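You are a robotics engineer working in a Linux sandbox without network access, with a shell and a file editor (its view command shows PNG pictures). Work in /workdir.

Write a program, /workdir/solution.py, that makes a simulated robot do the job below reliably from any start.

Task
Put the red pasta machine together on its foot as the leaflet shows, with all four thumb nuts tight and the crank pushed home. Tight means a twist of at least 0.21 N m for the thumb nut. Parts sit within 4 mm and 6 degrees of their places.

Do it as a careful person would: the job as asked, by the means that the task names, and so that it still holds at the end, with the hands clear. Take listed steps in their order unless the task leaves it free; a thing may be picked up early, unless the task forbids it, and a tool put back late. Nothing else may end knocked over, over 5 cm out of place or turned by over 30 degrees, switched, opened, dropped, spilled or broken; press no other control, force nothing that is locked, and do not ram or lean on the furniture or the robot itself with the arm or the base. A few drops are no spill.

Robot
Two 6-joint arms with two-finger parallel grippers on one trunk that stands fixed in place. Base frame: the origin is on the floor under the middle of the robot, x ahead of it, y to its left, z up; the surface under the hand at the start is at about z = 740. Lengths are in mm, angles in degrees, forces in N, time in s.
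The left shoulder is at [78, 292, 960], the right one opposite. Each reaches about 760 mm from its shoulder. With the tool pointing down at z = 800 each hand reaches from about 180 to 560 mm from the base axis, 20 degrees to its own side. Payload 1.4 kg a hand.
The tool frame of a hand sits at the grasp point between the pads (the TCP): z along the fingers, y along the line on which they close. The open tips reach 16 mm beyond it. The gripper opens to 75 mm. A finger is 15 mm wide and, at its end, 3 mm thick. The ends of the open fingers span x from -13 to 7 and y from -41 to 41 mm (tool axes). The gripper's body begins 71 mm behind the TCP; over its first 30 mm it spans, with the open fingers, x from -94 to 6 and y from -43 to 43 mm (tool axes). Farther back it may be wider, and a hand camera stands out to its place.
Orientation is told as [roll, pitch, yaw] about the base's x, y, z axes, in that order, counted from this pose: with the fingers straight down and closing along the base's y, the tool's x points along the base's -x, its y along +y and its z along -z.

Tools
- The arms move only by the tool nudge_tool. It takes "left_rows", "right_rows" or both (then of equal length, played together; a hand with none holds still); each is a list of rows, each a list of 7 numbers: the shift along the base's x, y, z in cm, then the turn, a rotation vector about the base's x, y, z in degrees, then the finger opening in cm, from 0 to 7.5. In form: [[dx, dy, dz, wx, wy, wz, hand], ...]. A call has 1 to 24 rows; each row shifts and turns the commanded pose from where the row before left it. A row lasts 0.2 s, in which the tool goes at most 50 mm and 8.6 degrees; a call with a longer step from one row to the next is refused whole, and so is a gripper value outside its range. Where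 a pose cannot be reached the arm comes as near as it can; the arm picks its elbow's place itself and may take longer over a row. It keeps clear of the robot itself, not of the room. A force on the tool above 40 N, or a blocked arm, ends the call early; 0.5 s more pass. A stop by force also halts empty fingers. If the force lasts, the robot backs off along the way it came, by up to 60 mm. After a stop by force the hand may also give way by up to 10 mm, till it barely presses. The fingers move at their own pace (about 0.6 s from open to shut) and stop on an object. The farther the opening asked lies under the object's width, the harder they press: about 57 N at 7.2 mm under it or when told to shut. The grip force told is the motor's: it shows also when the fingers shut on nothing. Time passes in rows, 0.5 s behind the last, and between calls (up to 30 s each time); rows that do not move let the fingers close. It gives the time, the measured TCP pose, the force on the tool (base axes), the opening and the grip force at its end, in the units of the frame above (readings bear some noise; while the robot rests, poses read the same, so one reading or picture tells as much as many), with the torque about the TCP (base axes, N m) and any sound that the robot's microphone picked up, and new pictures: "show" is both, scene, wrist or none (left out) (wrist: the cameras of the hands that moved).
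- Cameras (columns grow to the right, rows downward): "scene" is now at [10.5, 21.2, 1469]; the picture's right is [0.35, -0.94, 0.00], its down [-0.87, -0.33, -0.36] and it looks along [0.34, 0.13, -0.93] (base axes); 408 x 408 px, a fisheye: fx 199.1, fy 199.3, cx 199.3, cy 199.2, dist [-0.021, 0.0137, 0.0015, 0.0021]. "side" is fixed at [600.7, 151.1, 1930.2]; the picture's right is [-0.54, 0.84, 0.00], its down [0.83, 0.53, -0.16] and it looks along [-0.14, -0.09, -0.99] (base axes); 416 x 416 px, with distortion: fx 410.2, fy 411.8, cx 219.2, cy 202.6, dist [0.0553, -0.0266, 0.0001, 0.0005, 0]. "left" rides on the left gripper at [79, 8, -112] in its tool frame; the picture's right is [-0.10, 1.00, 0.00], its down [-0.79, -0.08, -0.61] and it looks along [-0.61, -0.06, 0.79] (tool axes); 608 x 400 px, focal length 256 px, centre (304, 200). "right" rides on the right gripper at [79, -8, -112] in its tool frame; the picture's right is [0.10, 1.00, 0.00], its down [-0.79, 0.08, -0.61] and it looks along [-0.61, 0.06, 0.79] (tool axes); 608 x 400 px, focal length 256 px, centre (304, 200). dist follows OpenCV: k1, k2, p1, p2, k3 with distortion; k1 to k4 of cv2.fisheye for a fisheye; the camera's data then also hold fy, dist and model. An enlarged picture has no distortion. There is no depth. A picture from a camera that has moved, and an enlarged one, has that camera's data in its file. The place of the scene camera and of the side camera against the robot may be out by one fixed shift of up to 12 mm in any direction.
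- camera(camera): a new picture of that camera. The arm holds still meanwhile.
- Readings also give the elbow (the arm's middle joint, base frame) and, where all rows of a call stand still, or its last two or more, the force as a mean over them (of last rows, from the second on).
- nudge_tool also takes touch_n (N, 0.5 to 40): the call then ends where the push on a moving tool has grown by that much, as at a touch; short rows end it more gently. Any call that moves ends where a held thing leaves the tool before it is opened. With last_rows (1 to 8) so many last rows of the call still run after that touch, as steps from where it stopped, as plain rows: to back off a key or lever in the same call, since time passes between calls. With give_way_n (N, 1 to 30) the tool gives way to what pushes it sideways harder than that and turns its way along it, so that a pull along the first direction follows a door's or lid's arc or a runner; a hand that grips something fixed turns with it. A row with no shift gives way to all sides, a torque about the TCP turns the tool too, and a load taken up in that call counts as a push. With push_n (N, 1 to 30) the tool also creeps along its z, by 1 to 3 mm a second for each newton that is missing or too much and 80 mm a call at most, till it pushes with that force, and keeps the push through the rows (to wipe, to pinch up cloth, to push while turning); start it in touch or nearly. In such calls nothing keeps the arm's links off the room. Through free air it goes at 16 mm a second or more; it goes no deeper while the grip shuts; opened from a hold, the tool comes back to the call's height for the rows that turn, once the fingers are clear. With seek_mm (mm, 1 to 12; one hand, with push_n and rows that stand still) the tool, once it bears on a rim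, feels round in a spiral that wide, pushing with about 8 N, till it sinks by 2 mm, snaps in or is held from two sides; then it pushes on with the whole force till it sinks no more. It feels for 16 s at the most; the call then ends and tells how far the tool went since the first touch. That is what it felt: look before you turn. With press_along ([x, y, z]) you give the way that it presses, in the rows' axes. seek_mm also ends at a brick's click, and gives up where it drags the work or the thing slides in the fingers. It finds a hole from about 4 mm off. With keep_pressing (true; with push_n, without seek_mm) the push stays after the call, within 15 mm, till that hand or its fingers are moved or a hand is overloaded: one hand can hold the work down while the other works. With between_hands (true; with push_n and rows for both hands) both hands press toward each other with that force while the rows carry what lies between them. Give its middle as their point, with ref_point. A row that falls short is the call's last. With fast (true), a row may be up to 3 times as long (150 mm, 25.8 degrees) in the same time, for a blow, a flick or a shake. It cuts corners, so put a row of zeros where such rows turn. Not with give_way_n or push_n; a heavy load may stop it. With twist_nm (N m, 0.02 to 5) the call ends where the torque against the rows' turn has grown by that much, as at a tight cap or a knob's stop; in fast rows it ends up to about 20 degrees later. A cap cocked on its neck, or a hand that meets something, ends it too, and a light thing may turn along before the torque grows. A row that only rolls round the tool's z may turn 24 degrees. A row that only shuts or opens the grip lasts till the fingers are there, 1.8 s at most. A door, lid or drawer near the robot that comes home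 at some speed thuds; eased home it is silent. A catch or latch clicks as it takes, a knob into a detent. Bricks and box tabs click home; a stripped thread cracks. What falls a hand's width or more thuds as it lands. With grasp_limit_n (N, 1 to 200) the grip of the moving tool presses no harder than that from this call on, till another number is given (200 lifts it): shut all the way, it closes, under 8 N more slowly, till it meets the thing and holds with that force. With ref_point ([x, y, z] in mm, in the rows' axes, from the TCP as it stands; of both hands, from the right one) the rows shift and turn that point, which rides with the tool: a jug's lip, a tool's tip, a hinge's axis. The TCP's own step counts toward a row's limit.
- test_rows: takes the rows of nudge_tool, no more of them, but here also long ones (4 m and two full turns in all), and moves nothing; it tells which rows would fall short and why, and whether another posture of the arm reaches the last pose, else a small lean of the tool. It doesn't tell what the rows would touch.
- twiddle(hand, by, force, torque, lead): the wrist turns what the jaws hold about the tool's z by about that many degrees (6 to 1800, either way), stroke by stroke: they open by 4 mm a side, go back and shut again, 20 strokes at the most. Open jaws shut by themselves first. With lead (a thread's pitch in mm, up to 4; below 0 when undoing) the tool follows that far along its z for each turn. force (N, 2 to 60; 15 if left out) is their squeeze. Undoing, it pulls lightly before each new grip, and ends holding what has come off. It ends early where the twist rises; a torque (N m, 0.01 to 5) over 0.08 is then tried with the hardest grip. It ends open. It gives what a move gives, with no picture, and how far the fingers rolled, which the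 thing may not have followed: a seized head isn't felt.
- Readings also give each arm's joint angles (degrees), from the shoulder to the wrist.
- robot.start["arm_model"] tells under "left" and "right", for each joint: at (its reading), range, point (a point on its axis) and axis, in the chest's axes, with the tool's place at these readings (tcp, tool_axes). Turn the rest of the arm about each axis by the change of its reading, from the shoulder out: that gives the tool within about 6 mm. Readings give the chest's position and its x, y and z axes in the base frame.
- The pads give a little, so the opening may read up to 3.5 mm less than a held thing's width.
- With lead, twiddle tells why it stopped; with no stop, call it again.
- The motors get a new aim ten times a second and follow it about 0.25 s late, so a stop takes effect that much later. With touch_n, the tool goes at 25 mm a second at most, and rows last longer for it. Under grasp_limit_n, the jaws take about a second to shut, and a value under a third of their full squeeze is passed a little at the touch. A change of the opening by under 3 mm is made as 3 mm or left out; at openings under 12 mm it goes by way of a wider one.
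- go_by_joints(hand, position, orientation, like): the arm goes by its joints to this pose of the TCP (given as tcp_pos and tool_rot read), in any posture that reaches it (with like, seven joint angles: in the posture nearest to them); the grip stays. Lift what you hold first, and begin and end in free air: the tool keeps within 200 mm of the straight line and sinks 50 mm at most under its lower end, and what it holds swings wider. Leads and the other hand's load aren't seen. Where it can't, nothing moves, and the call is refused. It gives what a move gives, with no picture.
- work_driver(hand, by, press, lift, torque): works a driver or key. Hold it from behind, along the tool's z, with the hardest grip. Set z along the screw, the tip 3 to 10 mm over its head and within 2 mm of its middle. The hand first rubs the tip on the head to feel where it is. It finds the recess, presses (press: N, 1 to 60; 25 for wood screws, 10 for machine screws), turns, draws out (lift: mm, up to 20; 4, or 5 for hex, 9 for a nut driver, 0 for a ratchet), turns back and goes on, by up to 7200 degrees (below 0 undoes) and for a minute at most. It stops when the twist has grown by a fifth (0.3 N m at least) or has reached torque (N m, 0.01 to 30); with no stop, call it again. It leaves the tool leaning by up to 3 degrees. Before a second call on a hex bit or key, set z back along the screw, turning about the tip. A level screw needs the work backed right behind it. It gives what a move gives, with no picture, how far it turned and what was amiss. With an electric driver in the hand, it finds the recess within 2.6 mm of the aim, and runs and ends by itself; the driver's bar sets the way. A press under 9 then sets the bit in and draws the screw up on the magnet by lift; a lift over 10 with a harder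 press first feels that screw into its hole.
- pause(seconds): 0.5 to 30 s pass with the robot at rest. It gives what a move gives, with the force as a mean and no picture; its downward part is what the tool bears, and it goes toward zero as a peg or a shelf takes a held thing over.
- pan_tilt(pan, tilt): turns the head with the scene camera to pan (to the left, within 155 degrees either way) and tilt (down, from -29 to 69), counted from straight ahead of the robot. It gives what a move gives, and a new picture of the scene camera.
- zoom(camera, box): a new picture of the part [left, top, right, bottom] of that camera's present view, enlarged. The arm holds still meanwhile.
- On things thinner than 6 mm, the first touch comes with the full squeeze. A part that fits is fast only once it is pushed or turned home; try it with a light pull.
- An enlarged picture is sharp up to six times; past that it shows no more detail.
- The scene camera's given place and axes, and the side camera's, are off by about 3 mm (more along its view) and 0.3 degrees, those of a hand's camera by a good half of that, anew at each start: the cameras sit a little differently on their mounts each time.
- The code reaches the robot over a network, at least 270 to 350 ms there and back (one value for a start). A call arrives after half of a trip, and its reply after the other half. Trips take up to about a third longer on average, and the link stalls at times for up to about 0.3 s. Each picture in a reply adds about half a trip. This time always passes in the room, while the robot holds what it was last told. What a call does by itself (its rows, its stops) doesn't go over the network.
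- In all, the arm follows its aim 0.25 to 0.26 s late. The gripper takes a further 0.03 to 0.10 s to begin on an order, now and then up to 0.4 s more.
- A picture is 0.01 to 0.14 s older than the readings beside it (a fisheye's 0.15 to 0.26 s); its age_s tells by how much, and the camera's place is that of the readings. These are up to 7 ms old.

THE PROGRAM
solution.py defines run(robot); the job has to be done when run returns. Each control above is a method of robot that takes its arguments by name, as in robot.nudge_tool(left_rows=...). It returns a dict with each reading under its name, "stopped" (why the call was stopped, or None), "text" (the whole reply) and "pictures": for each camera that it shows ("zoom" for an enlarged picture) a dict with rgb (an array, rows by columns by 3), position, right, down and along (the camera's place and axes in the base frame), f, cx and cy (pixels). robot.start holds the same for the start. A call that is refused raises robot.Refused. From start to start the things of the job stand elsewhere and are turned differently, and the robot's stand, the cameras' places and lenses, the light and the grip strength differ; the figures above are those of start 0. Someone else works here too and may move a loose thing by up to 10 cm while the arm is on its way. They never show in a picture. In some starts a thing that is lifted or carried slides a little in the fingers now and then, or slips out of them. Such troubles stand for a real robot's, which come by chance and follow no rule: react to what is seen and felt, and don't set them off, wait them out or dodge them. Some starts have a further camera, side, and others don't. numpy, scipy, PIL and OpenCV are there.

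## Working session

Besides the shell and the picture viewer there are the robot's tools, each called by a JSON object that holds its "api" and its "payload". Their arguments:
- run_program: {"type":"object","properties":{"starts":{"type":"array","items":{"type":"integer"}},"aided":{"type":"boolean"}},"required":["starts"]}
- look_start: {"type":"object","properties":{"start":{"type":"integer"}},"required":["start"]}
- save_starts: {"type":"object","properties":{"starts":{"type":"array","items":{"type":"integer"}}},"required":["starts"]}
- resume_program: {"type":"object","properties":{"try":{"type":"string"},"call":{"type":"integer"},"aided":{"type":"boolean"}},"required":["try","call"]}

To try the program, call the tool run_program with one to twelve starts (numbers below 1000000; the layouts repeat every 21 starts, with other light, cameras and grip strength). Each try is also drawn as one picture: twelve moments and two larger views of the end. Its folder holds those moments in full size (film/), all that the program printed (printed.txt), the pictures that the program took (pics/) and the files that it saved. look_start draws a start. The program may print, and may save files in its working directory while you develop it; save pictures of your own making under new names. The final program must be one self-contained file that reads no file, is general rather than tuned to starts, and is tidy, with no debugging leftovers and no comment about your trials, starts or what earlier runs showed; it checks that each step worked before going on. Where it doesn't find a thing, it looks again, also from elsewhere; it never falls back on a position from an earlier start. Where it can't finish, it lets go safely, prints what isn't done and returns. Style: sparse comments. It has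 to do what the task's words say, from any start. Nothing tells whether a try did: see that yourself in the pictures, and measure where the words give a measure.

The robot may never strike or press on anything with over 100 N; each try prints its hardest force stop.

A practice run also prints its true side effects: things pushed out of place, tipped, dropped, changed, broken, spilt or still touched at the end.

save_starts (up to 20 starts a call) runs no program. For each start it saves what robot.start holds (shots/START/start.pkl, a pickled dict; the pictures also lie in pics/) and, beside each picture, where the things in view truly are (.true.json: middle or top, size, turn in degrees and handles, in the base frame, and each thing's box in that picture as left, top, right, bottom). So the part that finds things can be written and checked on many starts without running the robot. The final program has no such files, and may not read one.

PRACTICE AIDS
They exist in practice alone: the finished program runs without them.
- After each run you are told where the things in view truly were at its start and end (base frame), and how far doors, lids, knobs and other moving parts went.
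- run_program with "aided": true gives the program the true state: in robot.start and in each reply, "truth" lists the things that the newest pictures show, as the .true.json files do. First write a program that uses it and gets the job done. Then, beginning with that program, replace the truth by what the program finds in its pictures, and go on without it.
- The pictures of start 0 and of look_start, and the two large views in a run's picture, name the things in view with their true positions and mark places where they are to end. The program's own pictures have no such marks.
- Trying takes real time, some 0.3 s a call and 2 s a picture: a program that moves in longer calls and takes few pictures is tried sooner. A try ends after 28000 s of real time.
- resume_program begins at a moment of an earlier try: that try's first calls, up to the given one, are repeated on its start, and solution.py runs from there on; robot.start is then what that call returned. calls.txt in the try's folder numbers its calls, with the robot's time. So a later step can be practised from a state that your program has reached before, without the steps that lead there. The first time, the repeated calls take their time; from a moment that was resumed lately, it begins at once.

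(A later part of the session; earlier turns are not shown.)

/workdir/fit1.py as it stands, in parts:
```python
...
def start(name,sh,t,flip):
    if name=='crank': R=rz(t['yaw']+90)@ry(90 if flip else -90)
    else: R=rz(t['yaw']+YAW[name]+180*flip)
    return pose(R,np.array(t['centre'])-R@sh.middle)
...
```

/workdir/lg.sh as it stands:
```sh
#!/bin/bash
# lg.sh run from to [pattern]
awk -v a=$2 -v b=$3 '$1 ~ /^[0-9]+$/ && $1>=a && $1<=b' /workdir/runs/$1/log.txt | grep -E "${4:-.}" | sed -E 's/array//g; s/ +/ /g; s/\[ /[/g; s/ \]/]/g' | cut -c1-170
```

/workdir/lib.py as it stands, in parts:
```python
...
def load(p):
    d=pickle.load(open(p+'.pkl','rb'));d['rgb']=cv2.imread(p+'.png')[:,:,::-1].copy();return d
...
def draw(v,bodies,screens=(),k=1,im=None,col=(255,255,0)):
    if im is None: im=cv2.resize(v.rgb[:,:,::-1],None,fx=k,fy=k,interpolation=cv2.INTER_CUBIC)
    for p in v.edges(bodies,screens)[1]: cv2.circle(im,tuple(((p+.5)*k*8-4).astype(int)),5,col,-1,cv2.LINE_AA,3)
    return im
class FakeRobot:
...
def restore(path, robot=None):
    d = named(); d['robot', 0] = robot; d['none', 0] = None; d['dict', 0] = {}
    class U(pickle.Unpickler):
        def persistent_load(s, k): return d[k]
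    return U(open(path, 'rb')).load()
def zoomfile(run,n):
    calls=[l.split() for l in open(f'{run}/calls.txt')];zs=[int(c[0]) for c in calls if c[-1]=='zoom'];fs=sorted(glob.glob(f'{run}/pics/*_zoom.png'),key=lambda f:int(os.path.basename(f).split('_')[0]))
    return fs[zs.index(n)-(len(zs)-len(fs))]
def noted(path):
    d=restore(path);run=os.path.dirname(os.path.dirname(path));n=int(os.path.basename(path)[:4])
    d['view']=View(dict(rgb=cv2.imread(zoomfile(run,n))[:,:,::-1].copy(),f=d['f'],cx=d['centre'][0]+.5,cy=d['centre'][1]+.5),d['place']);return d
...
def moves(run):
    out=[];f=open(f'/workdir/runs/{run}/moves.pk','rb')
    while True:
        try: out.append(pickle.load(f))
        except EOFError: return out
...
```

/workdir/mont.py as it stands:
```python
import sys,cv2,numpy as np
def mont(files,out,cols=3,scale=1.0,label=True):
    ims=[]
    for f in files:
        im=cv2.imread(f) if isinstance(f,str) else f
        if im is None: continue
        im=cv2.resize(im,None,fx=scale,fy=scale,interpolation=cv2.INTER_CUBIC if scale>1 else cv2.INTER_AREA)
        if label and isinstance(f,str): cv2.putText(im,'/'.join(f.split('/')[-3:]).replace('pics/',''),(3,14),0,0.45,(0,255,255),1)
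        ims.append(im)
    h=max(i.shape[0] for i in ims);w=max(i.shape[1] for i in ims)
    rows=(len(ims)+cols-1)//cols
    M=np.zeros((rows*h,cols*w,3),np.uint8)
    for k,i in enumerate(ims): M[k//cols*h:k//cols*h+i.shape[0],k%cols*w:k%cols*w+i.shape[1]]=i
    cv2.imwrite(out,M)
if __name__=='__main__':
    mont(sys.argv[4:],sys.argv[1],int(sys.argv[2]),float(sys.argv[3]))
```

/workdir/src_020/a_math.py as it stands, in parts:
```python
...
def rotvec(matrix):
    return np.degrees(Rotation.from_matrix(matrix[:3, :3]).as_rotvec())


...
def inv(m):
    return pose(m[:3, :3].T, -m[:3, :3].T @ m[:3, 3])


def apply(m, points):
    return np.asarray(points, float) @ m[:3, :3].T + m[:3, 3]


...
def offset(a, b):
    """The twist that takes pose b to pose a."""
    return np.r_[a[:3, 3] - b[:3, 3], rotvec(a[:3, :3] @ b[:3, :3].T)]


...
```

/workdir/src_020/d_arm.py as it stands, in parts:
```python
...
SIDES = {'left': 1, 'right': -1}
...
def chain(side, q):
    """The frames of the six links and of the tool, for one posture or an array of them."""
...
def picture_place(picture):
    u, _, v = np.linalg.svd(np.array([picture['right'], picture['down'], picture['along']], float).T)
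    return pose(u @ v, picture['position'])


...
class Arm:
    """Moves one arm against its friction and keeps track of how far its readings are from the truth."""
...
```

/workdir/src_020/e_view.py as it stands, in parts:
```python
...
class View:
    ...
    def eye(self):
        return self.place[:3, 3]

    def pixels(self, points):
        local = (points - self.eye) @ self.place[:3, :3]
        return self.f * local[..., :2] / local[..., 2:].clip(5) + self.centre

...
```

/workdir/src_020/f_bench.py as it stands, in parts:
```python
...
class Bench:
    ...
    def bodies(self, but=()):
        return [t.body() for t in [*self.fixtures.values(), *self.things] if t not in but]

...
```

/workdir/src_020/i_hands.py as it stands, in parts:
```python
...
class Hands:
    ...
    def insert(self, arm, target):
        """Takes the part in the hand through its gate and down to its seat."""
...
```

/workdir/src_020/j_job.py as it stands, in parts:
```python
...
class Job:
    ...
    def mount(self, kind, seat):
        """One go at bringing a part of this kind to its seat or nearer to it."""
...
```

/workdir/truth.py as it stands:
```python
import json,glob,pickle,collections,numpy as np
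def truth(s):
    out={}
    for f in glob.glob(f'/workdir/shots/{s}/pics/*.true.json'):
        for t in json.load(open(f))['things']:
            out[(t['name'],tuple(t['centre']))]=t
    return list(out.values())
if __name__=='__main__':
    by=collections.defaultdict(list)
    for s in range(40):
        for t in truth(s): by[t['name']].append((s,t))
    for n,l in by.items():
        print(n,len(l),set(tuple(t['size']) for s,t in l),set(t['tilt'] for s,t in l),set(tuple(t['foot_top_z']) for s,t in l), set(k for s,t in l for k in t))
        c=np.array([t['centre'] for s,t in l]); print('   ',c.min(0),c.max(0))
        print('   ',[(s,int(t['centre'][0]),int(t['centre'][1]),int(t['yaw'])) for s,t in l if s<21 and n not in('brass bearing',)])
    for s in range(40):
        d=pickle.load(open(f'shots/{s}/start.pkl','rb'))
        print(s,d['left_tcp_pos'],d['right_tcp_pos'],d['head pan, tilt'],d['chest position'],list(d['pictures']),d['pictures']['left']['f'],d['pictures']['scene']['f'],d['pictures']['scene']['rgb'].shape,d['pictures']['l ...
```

```bash
cd /workdir && cat > t.py <<'EOF'
from lib import *
import json
for run in ('020_start19',):
    mv={m['n']:m for m in moves(run)};job=restore(sorted(glob.glob(f'runs/{run}/ck_*.pk'))[0])
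    for f in sorted(glob.glob(f'runs/{run}/n/*_load.pk')+glob.glob(f'runs/{run}/n/*_spot.pk')+glob.glob(f'runs/{run}/n/*_nut.pk'))[::2]:
        n=int(os.path.basename(f)[:4])
        if n-1 not in mv: continue
        j=json.load(open(zoomfile(f'runs/{run}',n).replace('.png','.json')));m=mv[n-1];arm=job.arms[0 if m['side']==1 else 1]
        T=chain(m['side'],m['q'])[6];Pp=picture_place(j)@inv(arm.mount)
        if m['side']==-1: print(n,m['by'][:6],offset(inv(T)@Pp,np.eye(4)),offset(Pp,T)[:3],m['q'].round())
EOF
python t.py; python - <<'EOF'
import pickle,sys
sys.path.insert(0,'/workdir')
from lib import *
for s in range(0,21,3):
    r=FakeRobot(s)
    for h in SIDES:
        a=Arm(r,h);qr=np.delete(r.start[h+'_joint angles'],2);print(s,h,a.mount[:3,3],rotvec(a.mount),offset(a.command,chain(a.side,qr)[6]))
EOF
```

```text
43 follow [ 0.73  1.07 -0.4  -0.1   0.08 -0.1 ] [-1.33 -0.29 -0.04] [ 36.   3. 135.  15.  78. -26.]
51 follow [ 0.69  0.93 -0.34 -0.13  0.02 -0.08] [-1.17 -0.3  -0.08] [ 36.   3. 134.  15.  79. -26.]
56 follow [-0.08  0.47 -0.24 -0.08 -0.05 -0.13] [-0.09  0.47  0.24] [ 37.  42.  52.  58. 107.  29.]
71 follow [-1.95  0.84  0.99 -0.07 -0.18 -0.03] [ 0.62 -1.77 -1.4 ] [-21.  74.  20.  79.  71.  84.]
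75 follow [ 0.83  0.04 -0.48 -0.06  0.06 -0.15] [-0.87  0.28 -0.3 ] [-11.  38. 110. -16.  96.   1.]
101 follow [-0.47  0.63  0.13 -0.11 -0.14 -0.08] [0.77 0.04 0.17] [ -4.  40.  96.  18. 116.  40.]
108 follow [-0.41  0.4   0.19 -0.13 -0.12 -0.09] [ 0.6  -0.1   0.09] [ -4.  39.  98.  16. 118.  40.]
116 follow [ 0.49  0.13 -0.42 -0.07 -0.05 -0.13] [-0.65  0.09 -0.05] [ 61.  60.  57.  36. 128.  48.]
122 follow [ 0.66  0.02 -0.28 -0.06 -0.02 -0.15] [-0.67 -0.02 -0.27] [ 61.  58.  58.  36. 127.  48.]
131 follow [-0.18  0.42 -0.21 -0.09 -0.05 -0.07] [0.07 0.42 0.26] [ 43.  20. 111.  33. 101.  37.]
139 follow [ 0.12  0.1  -0.28 -0.04 -0.02 -0.06] [-0.21  0.08  0.23] [ 42.  21. 110.  35. 100.  36.]
143 follow [ 0.2   0.11  0.13 -0.09 -0.01 -0.12] [-0.16  0.1  -0.19] [15. 37. 59. 65. 94. 10.]
154 press [ 0.11  0.12 -0.23 -0.06 -0.04 -0.08] [-0.18  0.1   0.18] [15. 40. 80. 43. 94. 10.]
163 follow [-1.27  0.48 -0.19 -0.11 -0.15 -0.08] [ 0.6  -1.18  0.35] [-39.  50.  82.  39.  84.  44.]
172 follow [-1.57  0.5  -0.21 -0.15 -0.14 -0.04] [ 0.57 -1.52  0.32] [-1. 50. 68. 51. 89. 84.]
178 press [-1.24  0.62 -0.5  -0.14 -0.16 -0.11] [ 0.6  -1.2   0.62] [ 2. 49. 71. 48. 89. 88.]
247 follow [-1.37  0.76 -0.7  -0.18 -0.1  -0.11] [-0.42 -1.52  0.68] [ -8.  53. 102. -32.  84. 102.]
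251 follow [-0.16  0.2  -0.12 -0.07 -0.09 -0.13] [0.15 0.15 0.19] [-22.  47.  92.   3.  99.   8.]
258 follow [ 0.53  0.55 -0.51 -0.09  0.04 -0.05] [-0.83 -0.38  0.05] [ 27.  49.  50.  47.  71. -31.]
263 pulse [ 0.58  1.28 -0.38 -0.15  0.02 -0.14] [-1.45 -0.01 -0.13] [ 26.  49.  53.  44.  71. -31.]
269 dip [ 0.64  0.93 -0.63 -0.15  0.03 -0.12] [-1.24 -0.38  0.06] [ 27.  49.  53.  44.  70. -32.]
275 pulse [ 0.71  1.02 -0.49 -0.15  0.03 -0.07] [-1.3  -0.29 -0.13] [ 27.  48.  55.  42.  71. -31.]
283 dip [ 0.81  0.99 -0.3  -0.12  0.04 -0.09] [-1.24 -0.29 -0.32] [ 26.  49.  54.  43.  70. -31.]
289 pulse [ 0.94  1.11 -0.47 -0.14  0.05 -0.09] [-1.46 -0.37 -0.28] [ 26.  48.  54.  43.  71. -30.]
297 dip [ 0.63  1.04 -0.62 -0.13  0.01 -0.07] [-1.31 -0.4   0.02] [ 26.  49.  54.  44.  69. -36.]
302 pulse [ 1.05  0.87 -0.36 -0.15  0.06 -0.09] [-1.23 -0.54 -0.43] [ 26.  48.  56.  42.  70. -31.]
311 dip [ 0.65  1.03 -0.5  -0.12  0.03 -0.03] [-1.29 -0.25 -0.07] [ 26.  49.  55.  42.  70. -31.]
319 follow [ 0.94  1.34 -0.74 -0.16  0.07 -0.05] [-1.38 -1.12 -0.24] [ 22.  56.  45.  53.  51. -57.]
331 stride [ 0.57  1.52 -0.88 -0.17  0.07 -0.06] [-1.58 -0.95  0.09] [ 22.  56.  46.  52.  51. -57.]
342 stride [ 0.7   1.28 -0.64 -0.13  0.05 -0.08] [-1.32 -0.89 -0.15] [ 22.  55.  48.  51.  51. -57.]
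355 stride [ 0.6   1.31 -0.32 -0.14  0.05 -0.07] [-1.32 -0.58 -0.32] [ 22.  55.  46.  51.  51. -57.]
369 stride [ 0.34  1.56 -0.96 -0.17  0.03 -0.1 ] [-1.64 -0.84  0.25] [ 22.  55.  49.  48.  51. -57.]
379 stride [ 0.32  1.34 -0.84 -0.17  0.06 -0.01] [-1.4  -0.77  0.23] [ 22.  55.  48.  50.  51. -58.]
390 follow [-0.25  0.46 -0.07 -0.08 -0.06 -0.11] [0.32 0.39 0.16] [-32.  16. 141.  -7.  86. -14.]
401 follow [ 0.87  1.59 -0.44 -0.2   0.03 -0.03] [-1.23 -1.4  -0.14] [ 31.  50.  43.  76.  64. -75.]
407 pulse [ 0.6   1.77 -0.28 -0.19  0.05 -0.03] [-1.45 -1.2  -0.19] [ 31.  48.  49.  71.  63. -77.]
415 dip [ 0.6   1.56 -0.29 -0.2   0.02 -0.02] [-1.22 -1.16 -0.15] [ 31.  49.  50.  71.  63. -78.]
421 pulse [ 0.66  1.52 -0.56 -0.18  0.04 -0.05] [-1.18 -1.29  0.01] [ 31.  47.  53.  68.  63. -76.]
429 dip [ 0.63  1.56 -0.38 -0.21  0.05 -0.06] [-1.26 -1.18 -0.11] [ 30.  47.  53.  68.  62. -76.]
435 pulse [ 0.62  1.56 -0.12 -0.21  0.02 -0.01] [-1.28 -1.04 -0.34] [ 30.  47.  53.  68.  63. -76.]
443 dip [ 0.65  1.49 -0.29 -0.17  0.07 -0.01] [-1.18 -1.13 -0.19] [ 30.  47.  53.  68.  63. -76.]
448 dip [ 0.39  1.62 -0.38 -0.18  0.03 -0.06] [-1.39 -1.    0.01] [ 30.  47.  53.  68.  62. -76.]
453 pulse [ 0.46  1.71 -0.28 -0.21  0.07 -0.05] [-1.51 -0.96 -0.14] [ 30.  46.  53.  67.  63. -73.]
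461 dip [ 0.59  1.34 -0.47 -0.13  0.02 -0.08] [-1.11 -1.06  0.03] [ 30.  47.  53.  68.  63. -73.]
0 left [  79.63    7.89 -110.78] [-28.38 -31.44  91.81] [ 0.06  0.17 -0.    0.05 -0.01  0.  ]
0 right [  78.36   -8.41 -111.75] [-30.49 -27.76  81.12] [ 0.15  0.02 -0.15  0.01 -0.08  0.  ]
3 left [  78.81    8.11 -111.92] [-28.29 -31.34  91.79] [ 0.16  0.01  0.14  0.06 -0.08  0.  ]
3 right [  79.28   -8.18 -111.87] [-30.48 -27.7   81.06] [-0.09  0.2   0.16 -0.   -0.    0.  ]
6 left [  78.88    7.76 -111.51] [-28.36 -31.39  91.84] [ 0.28 -0.27  0.07  0.01 -0.05 -0.  ]
6 right [  78.47   -7.32 -111.74] [-30.49 -27.64  81.13] [-0.34 -0.35 -0.25 -0.06  0.06  0.  ]
9 left [  78.92    7.93 -111.67] [-28.35 -31.46  91.67] [ 0.07 -0.38 -0.3  -0.02  0.02 -0.  ]
9 right [  79.42   -8.03 -111.64] [-30.5  -27.77  81.02] [ 0.11 -0.42  0.25 -0.03 -0.04 -0.  ]
12 left [  79.43    7.62 -112.02] [-28.48 -31.38  91.66] [ 0.31  0.39 -0.24  0.08  0.03  0.  ]
12 right [  78.57   -8.15 -111.84] [-30.58 -27.79  81.06] [-0.33 -0.21 -0.13  0.09  0.08 -0.  ]
15 left [  79.11    7.71 -111.56] [-28.53 -31.48  91.72] [ 0.12 -0.17  0.15  0.03 -0.04 -0.  ]
15 right [  78.16   -7.78 -111.71] [-30.66 -27.81  81.05] [-0.18  0.12  0.03  0.01 -0.   -0.  ]
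18 left [  78.83    7.3  -111.76] [-28.44 -31.39  91.81] [-0.06 -0.1  -0.04 -0.04 -0.06 -0.  ]
18 right [  78.65   -7.52 -112.05] [-30.58 -27.8   81.07] [-0.05  0.13 -0.03  0.04 -0.01 -0.01]
```

```bash
cd /workdir && cat > t.py <<'EOF'
from lib import *
ims=[]
for n in (261,263,275,407,421,453):
    p=f'runs/020_start19/n/{n:04d}_anchor.pk'
    if not os.path.exists(p): print('no',n);continue
    d=noted(p);v=d['view'];bodies=[(s,d['motion']@q) for s,q in d['bodies']]
    tip=apply(bodies[0][1],(43 if n<380 else -43,87,100));c=v.pixels(tip).astype(int);k=3.5
    im=draw(v,bodies,d['screens'],k);x,y=(c*k).astype(int);im=cv2.copyMakeBorder(im,300,300,300,300,0)[y+100:y+500,x+90:x+510];ims.append(im[::-1,::-1])
cv2.imwrite('v/a.png',np.vstack([np.hstack(ims[:3]),np.hstack((ims+ims)[3:6])]))
EOF
python t.py
```

```text
no 261
```

View /workdir/v/a.png

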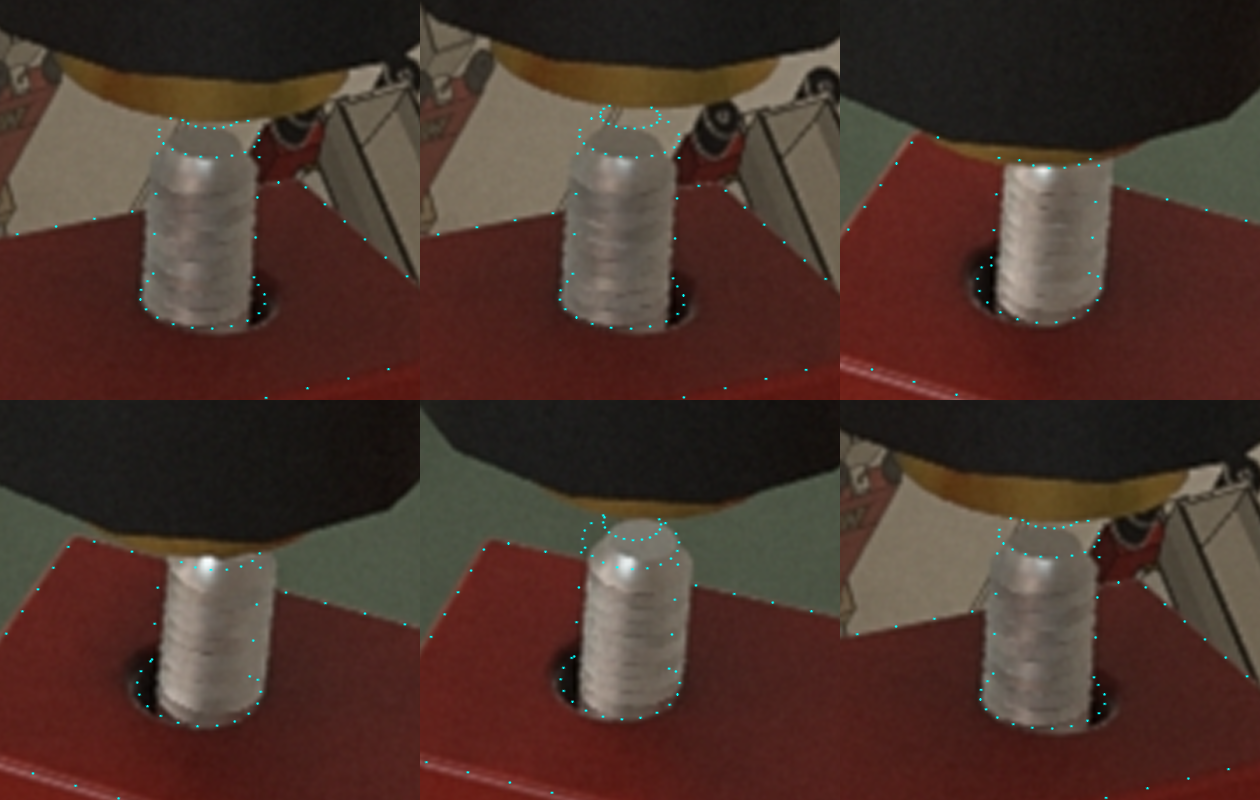

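```bash
cd /workdir && ./lg.sh 020_start0 19 50 'spot|found|others' | cut -c1-150; ./lg.sh 020_start18 11 22 | cut -c1-150 | tail -8; ./lg.sh 020_start18 181 198 'spot|found|others|above|dragged|pulse' | cut -c1-150; ls runs/020_start0/n | grep -E '^00(2|3).*jpg' | tr '\n' ' '; python mont.py v/a.png 3 0.7 runs/020_start0/n/00{20,32}_spot.jpg runs/020_start16/n/0020_spot.jpg runs/020_start18/n/00{19,20}_spot.jpg runs/020_start18/n/01{8,9}*_spot.jpg
```

```text
 20 43 others [(0, 0, np.False_, ([0., 0., 1.]))]
 20 43 spot [(([-23.93, -20.4 , 0. , 0. , 0. , 0.]), 'agree 0.00 q 0.00 shown 0.00')]
 30 50 found [('nut', ([637.77, 72.86, 748.5]), ([0., -0., 1.]))] missing []
 32 62 others [(0, 0, np.False_, ([0., -0., 1.]))]
 32 62 spot [(([-24.45, -20.05, 0. , 0. , 0. , 0.]), 'agree 0.00 q 0.00 shown 0.00')]
 42 70 found [] missing ['nut']
 42 70 found [] missing ['nut']
 45 80 found [] missing ['nut']
 45 80 found [] missing ['nut']
 46 80 found [] missing ['nut']
 46 80 found [('nut', ([536.17, -236.97, 754.77]), ([-0., 1., -0.]))] missing []
 17 43 travel right 20 rows; miss [0.07 -0.22 0.18 -0.26 0.04 -0.23] [-0.09 0.31 0.89] bias [0.03 -0.23 -0.15 -0.08 0.06 -0.06]
 18 43 anchor [-1.44 1.19 1.97 -0.05 0.74 -0.23] q 0.76 n 2259
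 19 48 travel right 15 rows; miss [0.03 0.59 0.07 0.12 0.35 0.11] [-1.55 -0.95 -8.23] bias [0.02 -0.38 -0.17 -0.11 -0.03 -0.08]
 20 48 spot [(([14.4 , 13.32, 1.33, 2.32, 2.74, 5.22]), 'agree 0.98 q 0.86 shown 0.80')]
 20 48 TROUBLE out of reach
 20 48 CHECKPOINT 19
 20 48 == dial frame left from [565.67 172.49 770.93] to [511.19 87.96 788.] cost 4.7 final 1 rough 0 gap 9 lean 18 18 slant [0. 0. 0.] pinch [-30. 0.
 22 64 travel right 23 rows; miss [0.9 -0.24 -0.21 0.44 0.31 0.63] [-1.27 2.67 1.41] bias [-0.2 -0.32 -0.12 -0.22 -0.11 -0.24]
 184 425 others [(219, -9, np.False_, ([-0.1 , 0.02, 0.99])), (90, -34, np.False_, ([-0.02, -0.01, 1.])), (-112, -61, np.False_, ([-1. , 0.01, 0.01]))
 184 425 spot [(([-11.26, -14.56, 0.22, -2.43, 3.76, -4.26]), 'agree 0.74 q 0.51 shown 0.53')]
 196 440 found [('scraper', ([738.94, -4.3 , 747.49]), ([-0., -0., 1.]))] missing []
 198 466 others [(534, 47, np.True_, ([0.13, 0. , 0.99])), (495, 44, np.True_, ([0.06, 0.01, 1.])), (1207, 113, np.True_, ([-1. , 0. , -0.03])), (1262
 198 466 spot [(([3.4 , -27.32, 0.7 , -19.94, 85.91, -0.96]), 'agree 0.98 q 0.90 shown 0.64')]
0020_spot.jpg 0030_review.jpg 0032_spot.jpg [ WARN:0@0.016] global loadsave.cpp:275 findDecoder imread_('runs/020_start18/n/0019_spot.jpg'): can't open/read file: check file path/integrity
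```

View /workdir/v/a.png

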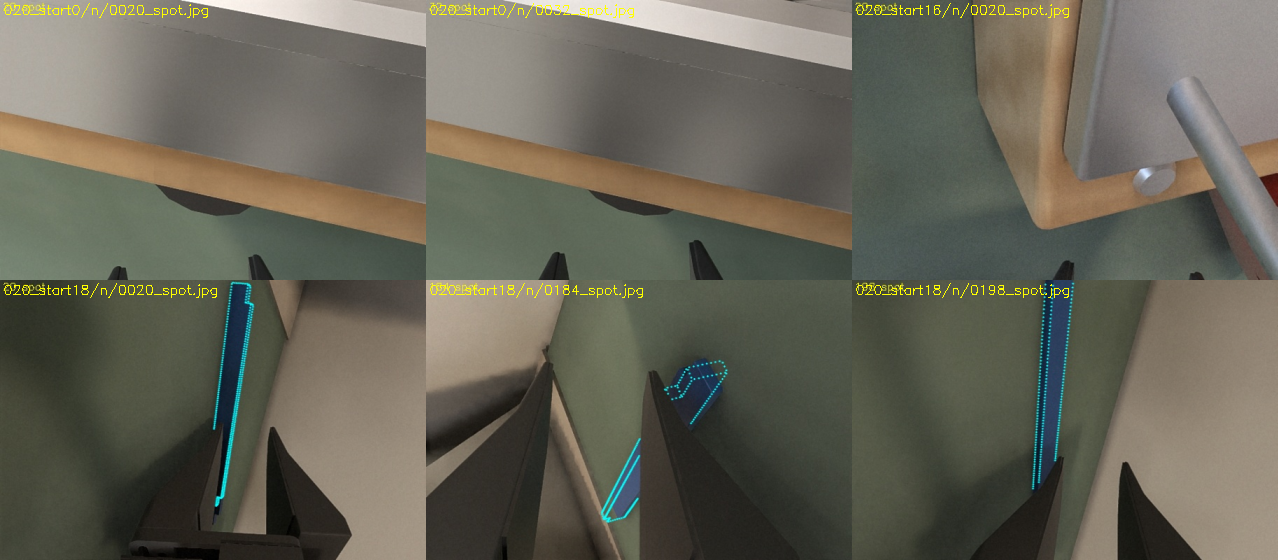

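```bash
cd /workdir && wc -l src/*.py && cat src/a_math.py src/b_shapes.py src/c_parts.py
```

```text
   101 src/a_math.py
    92 src/b_shapes.py
   118 src/c_parts.py
   344 src/d_arm.py
   235 src/e_view.py
   257 src/f_bench.py
   574 src/g_plan.py
   259 src/h_eyes.py
   442 src/i_hands.py
   183 src/j_job.py
  2605 total
"""Puts the red pasta machine together as the leaflet shows (mm, degrees, N)."""
import copy
import itertools

import cv2
import numpy as np
from scipy.sparse.csgraph import dijkstra
from scipy.spatial import ConvexHull
from scipy.spatial.transform import Rotation

cv2.setNumThreads(1)
norm = np.linalg.norm
EYE = np.eye(3)
UP = np.array([0.0, 0.0, 1.0])
TABLE_Z = 740.0


# ---------------------------------------------------------------- poses

def rot(vector):
    return cv2.Rodrigues(np.radians(np.asarray(vector, float)))[0]


def rotvec(matrix):
    return np.degrees(Rotation.from_matrix(matrix[:3, :3]).as_rotvec())


def rx(a):
    return rot((a, 0, 0))


def ry(a):
    return rot((0, a, 0))


def rz(a):
    return rot((0, 0, a))


def pose(turn=EYE, place=(0, 0, 0)):
    m = np.eye(4)
    m[:3, :3], m[:3, 3] = turn, place
    return m


def inv(m):
    return pose(m[:3, :3].T, -m[:3, :3].T @ m[:3, 3])


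def apply(m, points):
    return np.asarray(points, float) @ m[:3, :3].T + m[:3, 3]


def shifted(m, by):
    return pose(m[:3, :3], m[:3, 3] + by)


def nudged(m, twist, about=None):
    """m shifted by twist[:3] and turned by twist[3:] about a point (its own origin if none is given)."""
    about = m[:3, 3] if about is None else about
    turn = rot(twist[3:])
    return pose(turn @ m[:3, :3], about + turn @ (m[:3, 3] - about) + twist[:3])


def offset(a, b):
    """The twist that takes pose b to pose a."""
    return np.r_[a[:3, 3] - b[:3, 3], rotvec(a[:3, :3] @ b[:3, :3].T)]


def twist_at(motion, point):
    return np.r_[apply(motion, point) - point, rotvec(motion)]


def skew(v):
    return np.array([[0, -v[2], v[1]], [v[2], 0, -v[0]], [-v[1], v[0], 0]])


def lever(arm):
    """Maps a twist about a point to the same motion told at the end of arm."""
    m = np.eye(6)
    m[:3, 3:] = -np.radians(skew(arm))
    return m


def spread(turn, *sigmas):
    """Covariance of a twist from sigmas along the columns of turn."""
    m = np.kron(np.eye(2), turn[:3, :3])
    return m @ np.diag(np.square(sigmas)) @ m.T


def unit(v):
    return v / (norm(v, axis=-1, keepdims=True) + 1e-12)


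def yaw_of(m):
    return np.degrees(np.arctan2(m[1, 0] - m[0, 1], m[0, 0] + m[1, 1]))


def angle(a, b):
    return np.degrees(np.arccos(np.clip(np.dot(unit(a), unit(b)), -1, 1)))


# ---------------------------------------------------------------- shapes

GREEN, RED, BRASS, BLUE, BLACK, WOOD, PALE, MIRROR, ANY = range(9)


class Piece:
    """A convex solid of one material."""

    def __init__(self, points, material):
        hull = ConvexHull(np.asarray(points, float))
        _, first, face = np.unique(hull.equations.round(4) + 0.0, axis=0, return_index=True, return_inverse=True)
        self.normals, self.levels = hull.equations[first, :3], -hull.equations[first, 3]
        self.corners, self.material = hull.points[hull.vertices], material
        self.low, self.high = self.corners.min(0), self.corners.max(0)
        self.edges = [(*hull.points[np.delete(hull.simplices[i], k)], self.normals[face[i]], self.normals[face[j]])
                      for i, near in enumerate(hull.neighbors) for k, j in enumerate(near)
                      if i < j and face[i] != face[j]]

    def distance(self, points):
        outside = norm(np.maximum(self.low - points, points - self.high).clip(0), axis=-1)
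        return np.maximum((points @ self.normals.T - self.levels).max(-1), np.where(outside > 0, outside, -np.inf))


def box(x, y, z, material):
    return Piece(list(itertools.product(x, y, z)), material)


def prism(outline, span, axis, material):
    return Piece([np.insert(np.array(p, float), axis, s) for p in outline for s in span], material)


def ring(centre, radius, axis, sides=20):
    a = (np.arange(sides) + 0.5) * 2 * np.pi / sides
    return np.insert(radius * np.c_[np.cos(a), np.sin(a)], axis, 0, 1) + centre


def lathe(centre, profile, axis, material, sides=20):
    return Piece(np.vstack([ring(centre + EYE[axis] * at, r, axis, sides) for at, r in profile]), material)


def loop(points, normal, closed=True):
    """A line drawn on a face: the rim of a hole, a pocket or a slot."""
    points = np.asarray(points, float)
    ends = zip(points, np.roll(points, -1, 0)) if closed else zip(points, points[1:])
    return [(a, b, np.array(normal, float), np.array(normal, float)) for a, b in ends]


class Shape:
    """Convex pieces with points sampled along their outer edges."""

    def __init__(self, pieces, lines=(), step=2.5):
        self.pieces = pieces
        corners = np.vstack([p.corners for p in pieces])
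        self.low, self.high = corners.min(0), corners.max(0)
        self.middle, self.radius = (self.low + self.high) / 2, norm(self.high - self.low) / 2
        self.corners, self.materials = corners, np.unique([p.material for p in pieces])
        rows = []
        for drawn, edges in [(0, p.edges) for p in pieces] + [(1, lines)]:
            for a, b, n1, n2 in edges:
                n = int(np.ceil(norm(b - a) / step))
                rows += [np.r_[a + (b - a) * (i + 0.5) / n, unit(b - a), n1, n2, drawn, norm(b - a) / n]
                         for i in range(n)]
        rows = np.array(rows)
        at, tangent, n1, drawn = rows[:, :3], rows[:, 3:6], rows[:, 6:9], rows[:, 12] > 0
        around = np.radians(np.arange(16) * 22.5 + 11.25)[:, None, None]
        probes = at + 0.15 * (n1 * np.cos(around) + np.cross(tangent, n1) * np.sin(around))
        filled = (self.distance(probes) < 0).sum(0)
        self.crease = drawn | (filled > 8) | (np.sum(n1 * rows[:, 9:12], 1) < 0.85)
        keep = drawn | (filled < 15) & ((filled != 8) | ~self.crease)
        rows, self.crease = rows[keep], self.crease[keep]
        self.at, self.tangent, self.n1, self.n2 = (rows[:, i:i + 3] for i in (0, 3, 6, 9))
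        self.length = rows[:, 13]

    def distance(self, points):
        return np.min([p.distance(points) for p in self.pieces], 0)

    def cast(self, origin, rays):
        """How far each ray runs till it meets the shape, and the material there."""
        depth, material = np.full(len(rays), np.inf), np.full(len(rays), ANY)
        rays = np.where(np.abs(rays) < 1e-9, 1e-9, rays)
        for p in self.pieces:
            a, b = (p.low - origin) / rays, (p.high - origin) / rays
            near = np.flatnonzero(np.minimum(a, b).max(1).clip(0) <= np.maximum(a, b).min(1))
            if len(near):
                slope = rays[near] @ p.normals.T
                t = (p.levels - p.normals @ origin) / np.where(np.abs(slope) < 1e-12, 1e-12, slope)
                enter, leave = np.where(slope < 0, t, 0).max(1), np.where(slope >= 0, t, np.inf).min(1)
                hit = (enter < leave) & (enter < depth[near])
                depth[near[hit]], material[near[hit]] = enter[hit], p.material
        return depth, material



# ---------------------------------------------------------------- the machine

STUD_X, STUD_Y, STUD_TOP = 43.0, 87.0, 105.0
FRAME_TOP, YOKE_TOP, ROLLER_X, FOOT_HEIGHT = 62.0, 94.0, 13.5, 48.0
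BOTH = (-1, 1)


def foot_shape():
    pieces = [box((-60, 60), (-102, 102), (-8, 0), PALE), box((-85, 85), (-105, 105), (-FOOT_HEIGHT, -8), WOOD)]
    for a in BOTH:
        pieces.append(box((a * 27, a * 30.7), (-55.4, 55.4), (0, 4), PALE))
        for b in BOTH:
            stud = [(0, 2.85), (STUD_TOP - 1.2, 2.85), (STUD_TOP, 1.7)]
            pieces += [lathe((a * STUD_X, b * STUD_Y, 0), stud, 2, PALE),
                       lathe((a * 73.3, b * 80, 0), [(-8, 3.9), (-5.4, 3.9)], 2, PALE)]
    return Shape(pieces)


def frame_shape(boss_radius, boss_material):
    lines = loop(ring((0, 23, 30), 5.4, 1), (0, 1, 0)) if boss_material == MIRROR else []
    for s in BOTH:
        a, b, c, d = s * 1.4, s * 25.6, s * 10.75, s * 16.25
        rim = [(c, -11), (c, -7.6), (a, -7.6), (a, 7.6), (b, 7.6), (b, -7.6), (d, -7.6), (d, -11)]
        lines += loop([(*p, FRAME_TOP) for p in rim], UP, False) + loop(ring((s * STUD_X, 0, FRAME_TOP), 3.6, 2), UP)
        lines += loop([(c, -11, FRAME_TOP), (c, -11, 40), (d, -11, 40), (d, -11, FRAME_TOP)], (0, -1, 0), False)
    return Shape([box((-55, 55), (-11, 11), (0, FRAME_TOP), RED),
                  lathe((0, 0, 30), [(11, boss_radius), (23, boss_radius)], 1, boss_material)], lines)


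def yoke_shape():
    pieces = [box((-55, 55), (-11, 11), (21, 31.8), RED), lathe((0, 0, 0), [(31.8, 3), (38, 3), (41, 1.6)], 2, PALE)]
    pieces += [box((s * 26.7, s * 55), (-11, 11), (0, 21), RED) for s in BOTH]
    return Shape(pieces, [e for s in BOTH for e in loop(ring((s * STUD_X, 0, 31.8), 3.6, 2), UP)])


def bearing_shape():
    pieces = [box((-11.5, 11.5), (-7, 7), (0, 11.2), BRASS)]
    for s in BOTH:
        prong = [(5.55, 11.2), (11.5, 11.2), (11.5, 30), (7.55, 30), (5.55, 26.8)]
        for outline in (prong, [(5.55, 11.2), (5.55, 14.5), (2.2, 11.2)]):
            pieces.append(prism([(s * x, z) for x, z in outline], (-7, 7), 1, BRASS))
    return Shape(pieces, step=1.2)


def hopper_shape():
    pieces, lines = [], []
    for s in BOTH:
        pieces += [prism([(s * 16.4, 0), (s * 13.6, 0), (s * 26.6, 35.6), (s * 29.4, 35.6)], (-70.1, 70.1), 1, PALE),
                   prism([(16.4, 0), (-16.4, 0), (-29.4, 35.6), (29.4, 35.6)], (s * 70.1, s * 73.3), 1, PALE),
                   box((-11.1, 11.1), (s * 73.3, s * 97.4), (8.1, 11.3), PALE)]
        lines += loop(ring((0, s * STUD_Y, 11.3), 3.85, 2), UP)
    return Shape(pieces, lines)


def crank_shape():
    return Shape([lathe((0, 0, 0), [(0, 4), (20.4, 4), (21.4, 3)], 1, PALE),
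                  lathe((0, 0, 0), [(-14, 9), (-13, 10), (-1, 10), (0, 9)], 1, PALE),
                  box((-5.6, 5.6), (-9.9, -5.2), (-63, -8), PALE),
                  lathe((0, 0, -58.4), [(-9.9, 6.6), (-12.9, 9.6), (-59.6, 9.6), (-64.6, 5.6)], 1, WOOD)], step=1.5)


def rack_shape():
    cleats = [box((x + a * gap, x + a * (gap + 4)), (b * 44, b * 56), (8, 12.5), WOOD)
              for x, gap in ((71.3, 2.6), (34, 2.6), (-13.6, 12), (-66.4, 12)) for a in BOTH for b in BOTH]
    return Shape([box((-90, 90), (-100, 100), (0, 8), WOOD)] + cleats, step=4)


SHAPES = {
    'leaflet': Shape([prism([(0, 0), (152, 264), (156, 264), (156, 0)], (-211.5, 211.5), 1, PALE)], step=6),
    'rack': rack_shape(),
    'machine': Shape([box((-57, 57), (-101, 101), (0, 112), RED)], step=50),
    'foot': foot_shape(),
    'dial frame': frame_shape(16, BLACK),
    'crank frame': frame_shape(11, MIRROR),
    'chute': Shape([prism([(-26, 0), (26, 0), (26, 35.5), (-26, 10)], (-74.5, 74.5), 1, PALE)]),
    'scraper': Shape([box((-2, 2), (-83, 83), (0, 11.2), BLUE), box((-2, 2), (-73, 73), (11.2, 15), BLUE)], step=1.5),
    'bearing': bearing_shape(),
    'roller': Shape([lathe((0, 0, 0), [(-h, r), (h, r)], 1, PALE, 32) for h, r in ((74, 12.5), (93, 4.9))]),
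    'yoke': yoke_shape(),
    'nut': Shape([lathe((0, 0, 0), [(4.7, 14), (17, 14)], 2, BLACK, 12), lathe((0, 0, 0), [(0, 8), (4.7, 8)], 2, BRASS)],
                 loop(ring((0, 0, 17), 3.3, 2), UP), step=1.2),
    'hopper': hopper_shape(),
    'crank': crank_shape(),
}


# ---------------------------------------------------------------- the gripper

# Along a finger: z, the x of its sloping edge, and how far its inner and outer face lie from the pad's plane.
FINGER = np.array([(16, -6, 0, 2.8), (-5, -25, 0.7, 7.3), (-38, -65, 1.9, 18.5), (-64, -94, 2.8, 28)])
FINGER_EDGE = 6.0
FINGERS = {s: Shape([Piece([(x, s * y, z) for z, far, *faces in pair for x in (FINGER_EDGE, far) for y in faces], BLACK)
                     for pair in zip(FINGER, FINGER[1:])], step=1.5) for s in BOTH}
TRUNK = Shape([box((-110, 112), (-460, 460), (820, 900), BLACK), box((-50, 50), (-50, 50), (900, 1550), BLACK)], step=200)
RAIL = Shape([box((-94, 7), (-46, 46), (-90, -62), BLACK)], step=20)


class Thing:
    def __init__(self, kind, place):
        self.become(kind, place)
        self.fitted = self.upset = False
        self.evidence, self.moves, self.failures = np.zeros((2, 2)), 0, []

    def become(self, kind, place):
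        self.kind, self.place, self.shape = kind, place, SHAPES[kind]

    def body(self):
        return self.shape, self.place

    def shunned(self, arm, grips):
        """An extra cost for grips like those that have failed."""
        return sum(4.0 * (hand is arm) * (norm(grips[:, :3, 3] - grip[:3, 3], axis=1) < 10)
                   * (grips[:, :3, 2] @ grip[:3, 2] > 0.96) for hand, grip in self.failures)

    def middle(self):
        return apply(self.place, self.shape.middle)
```

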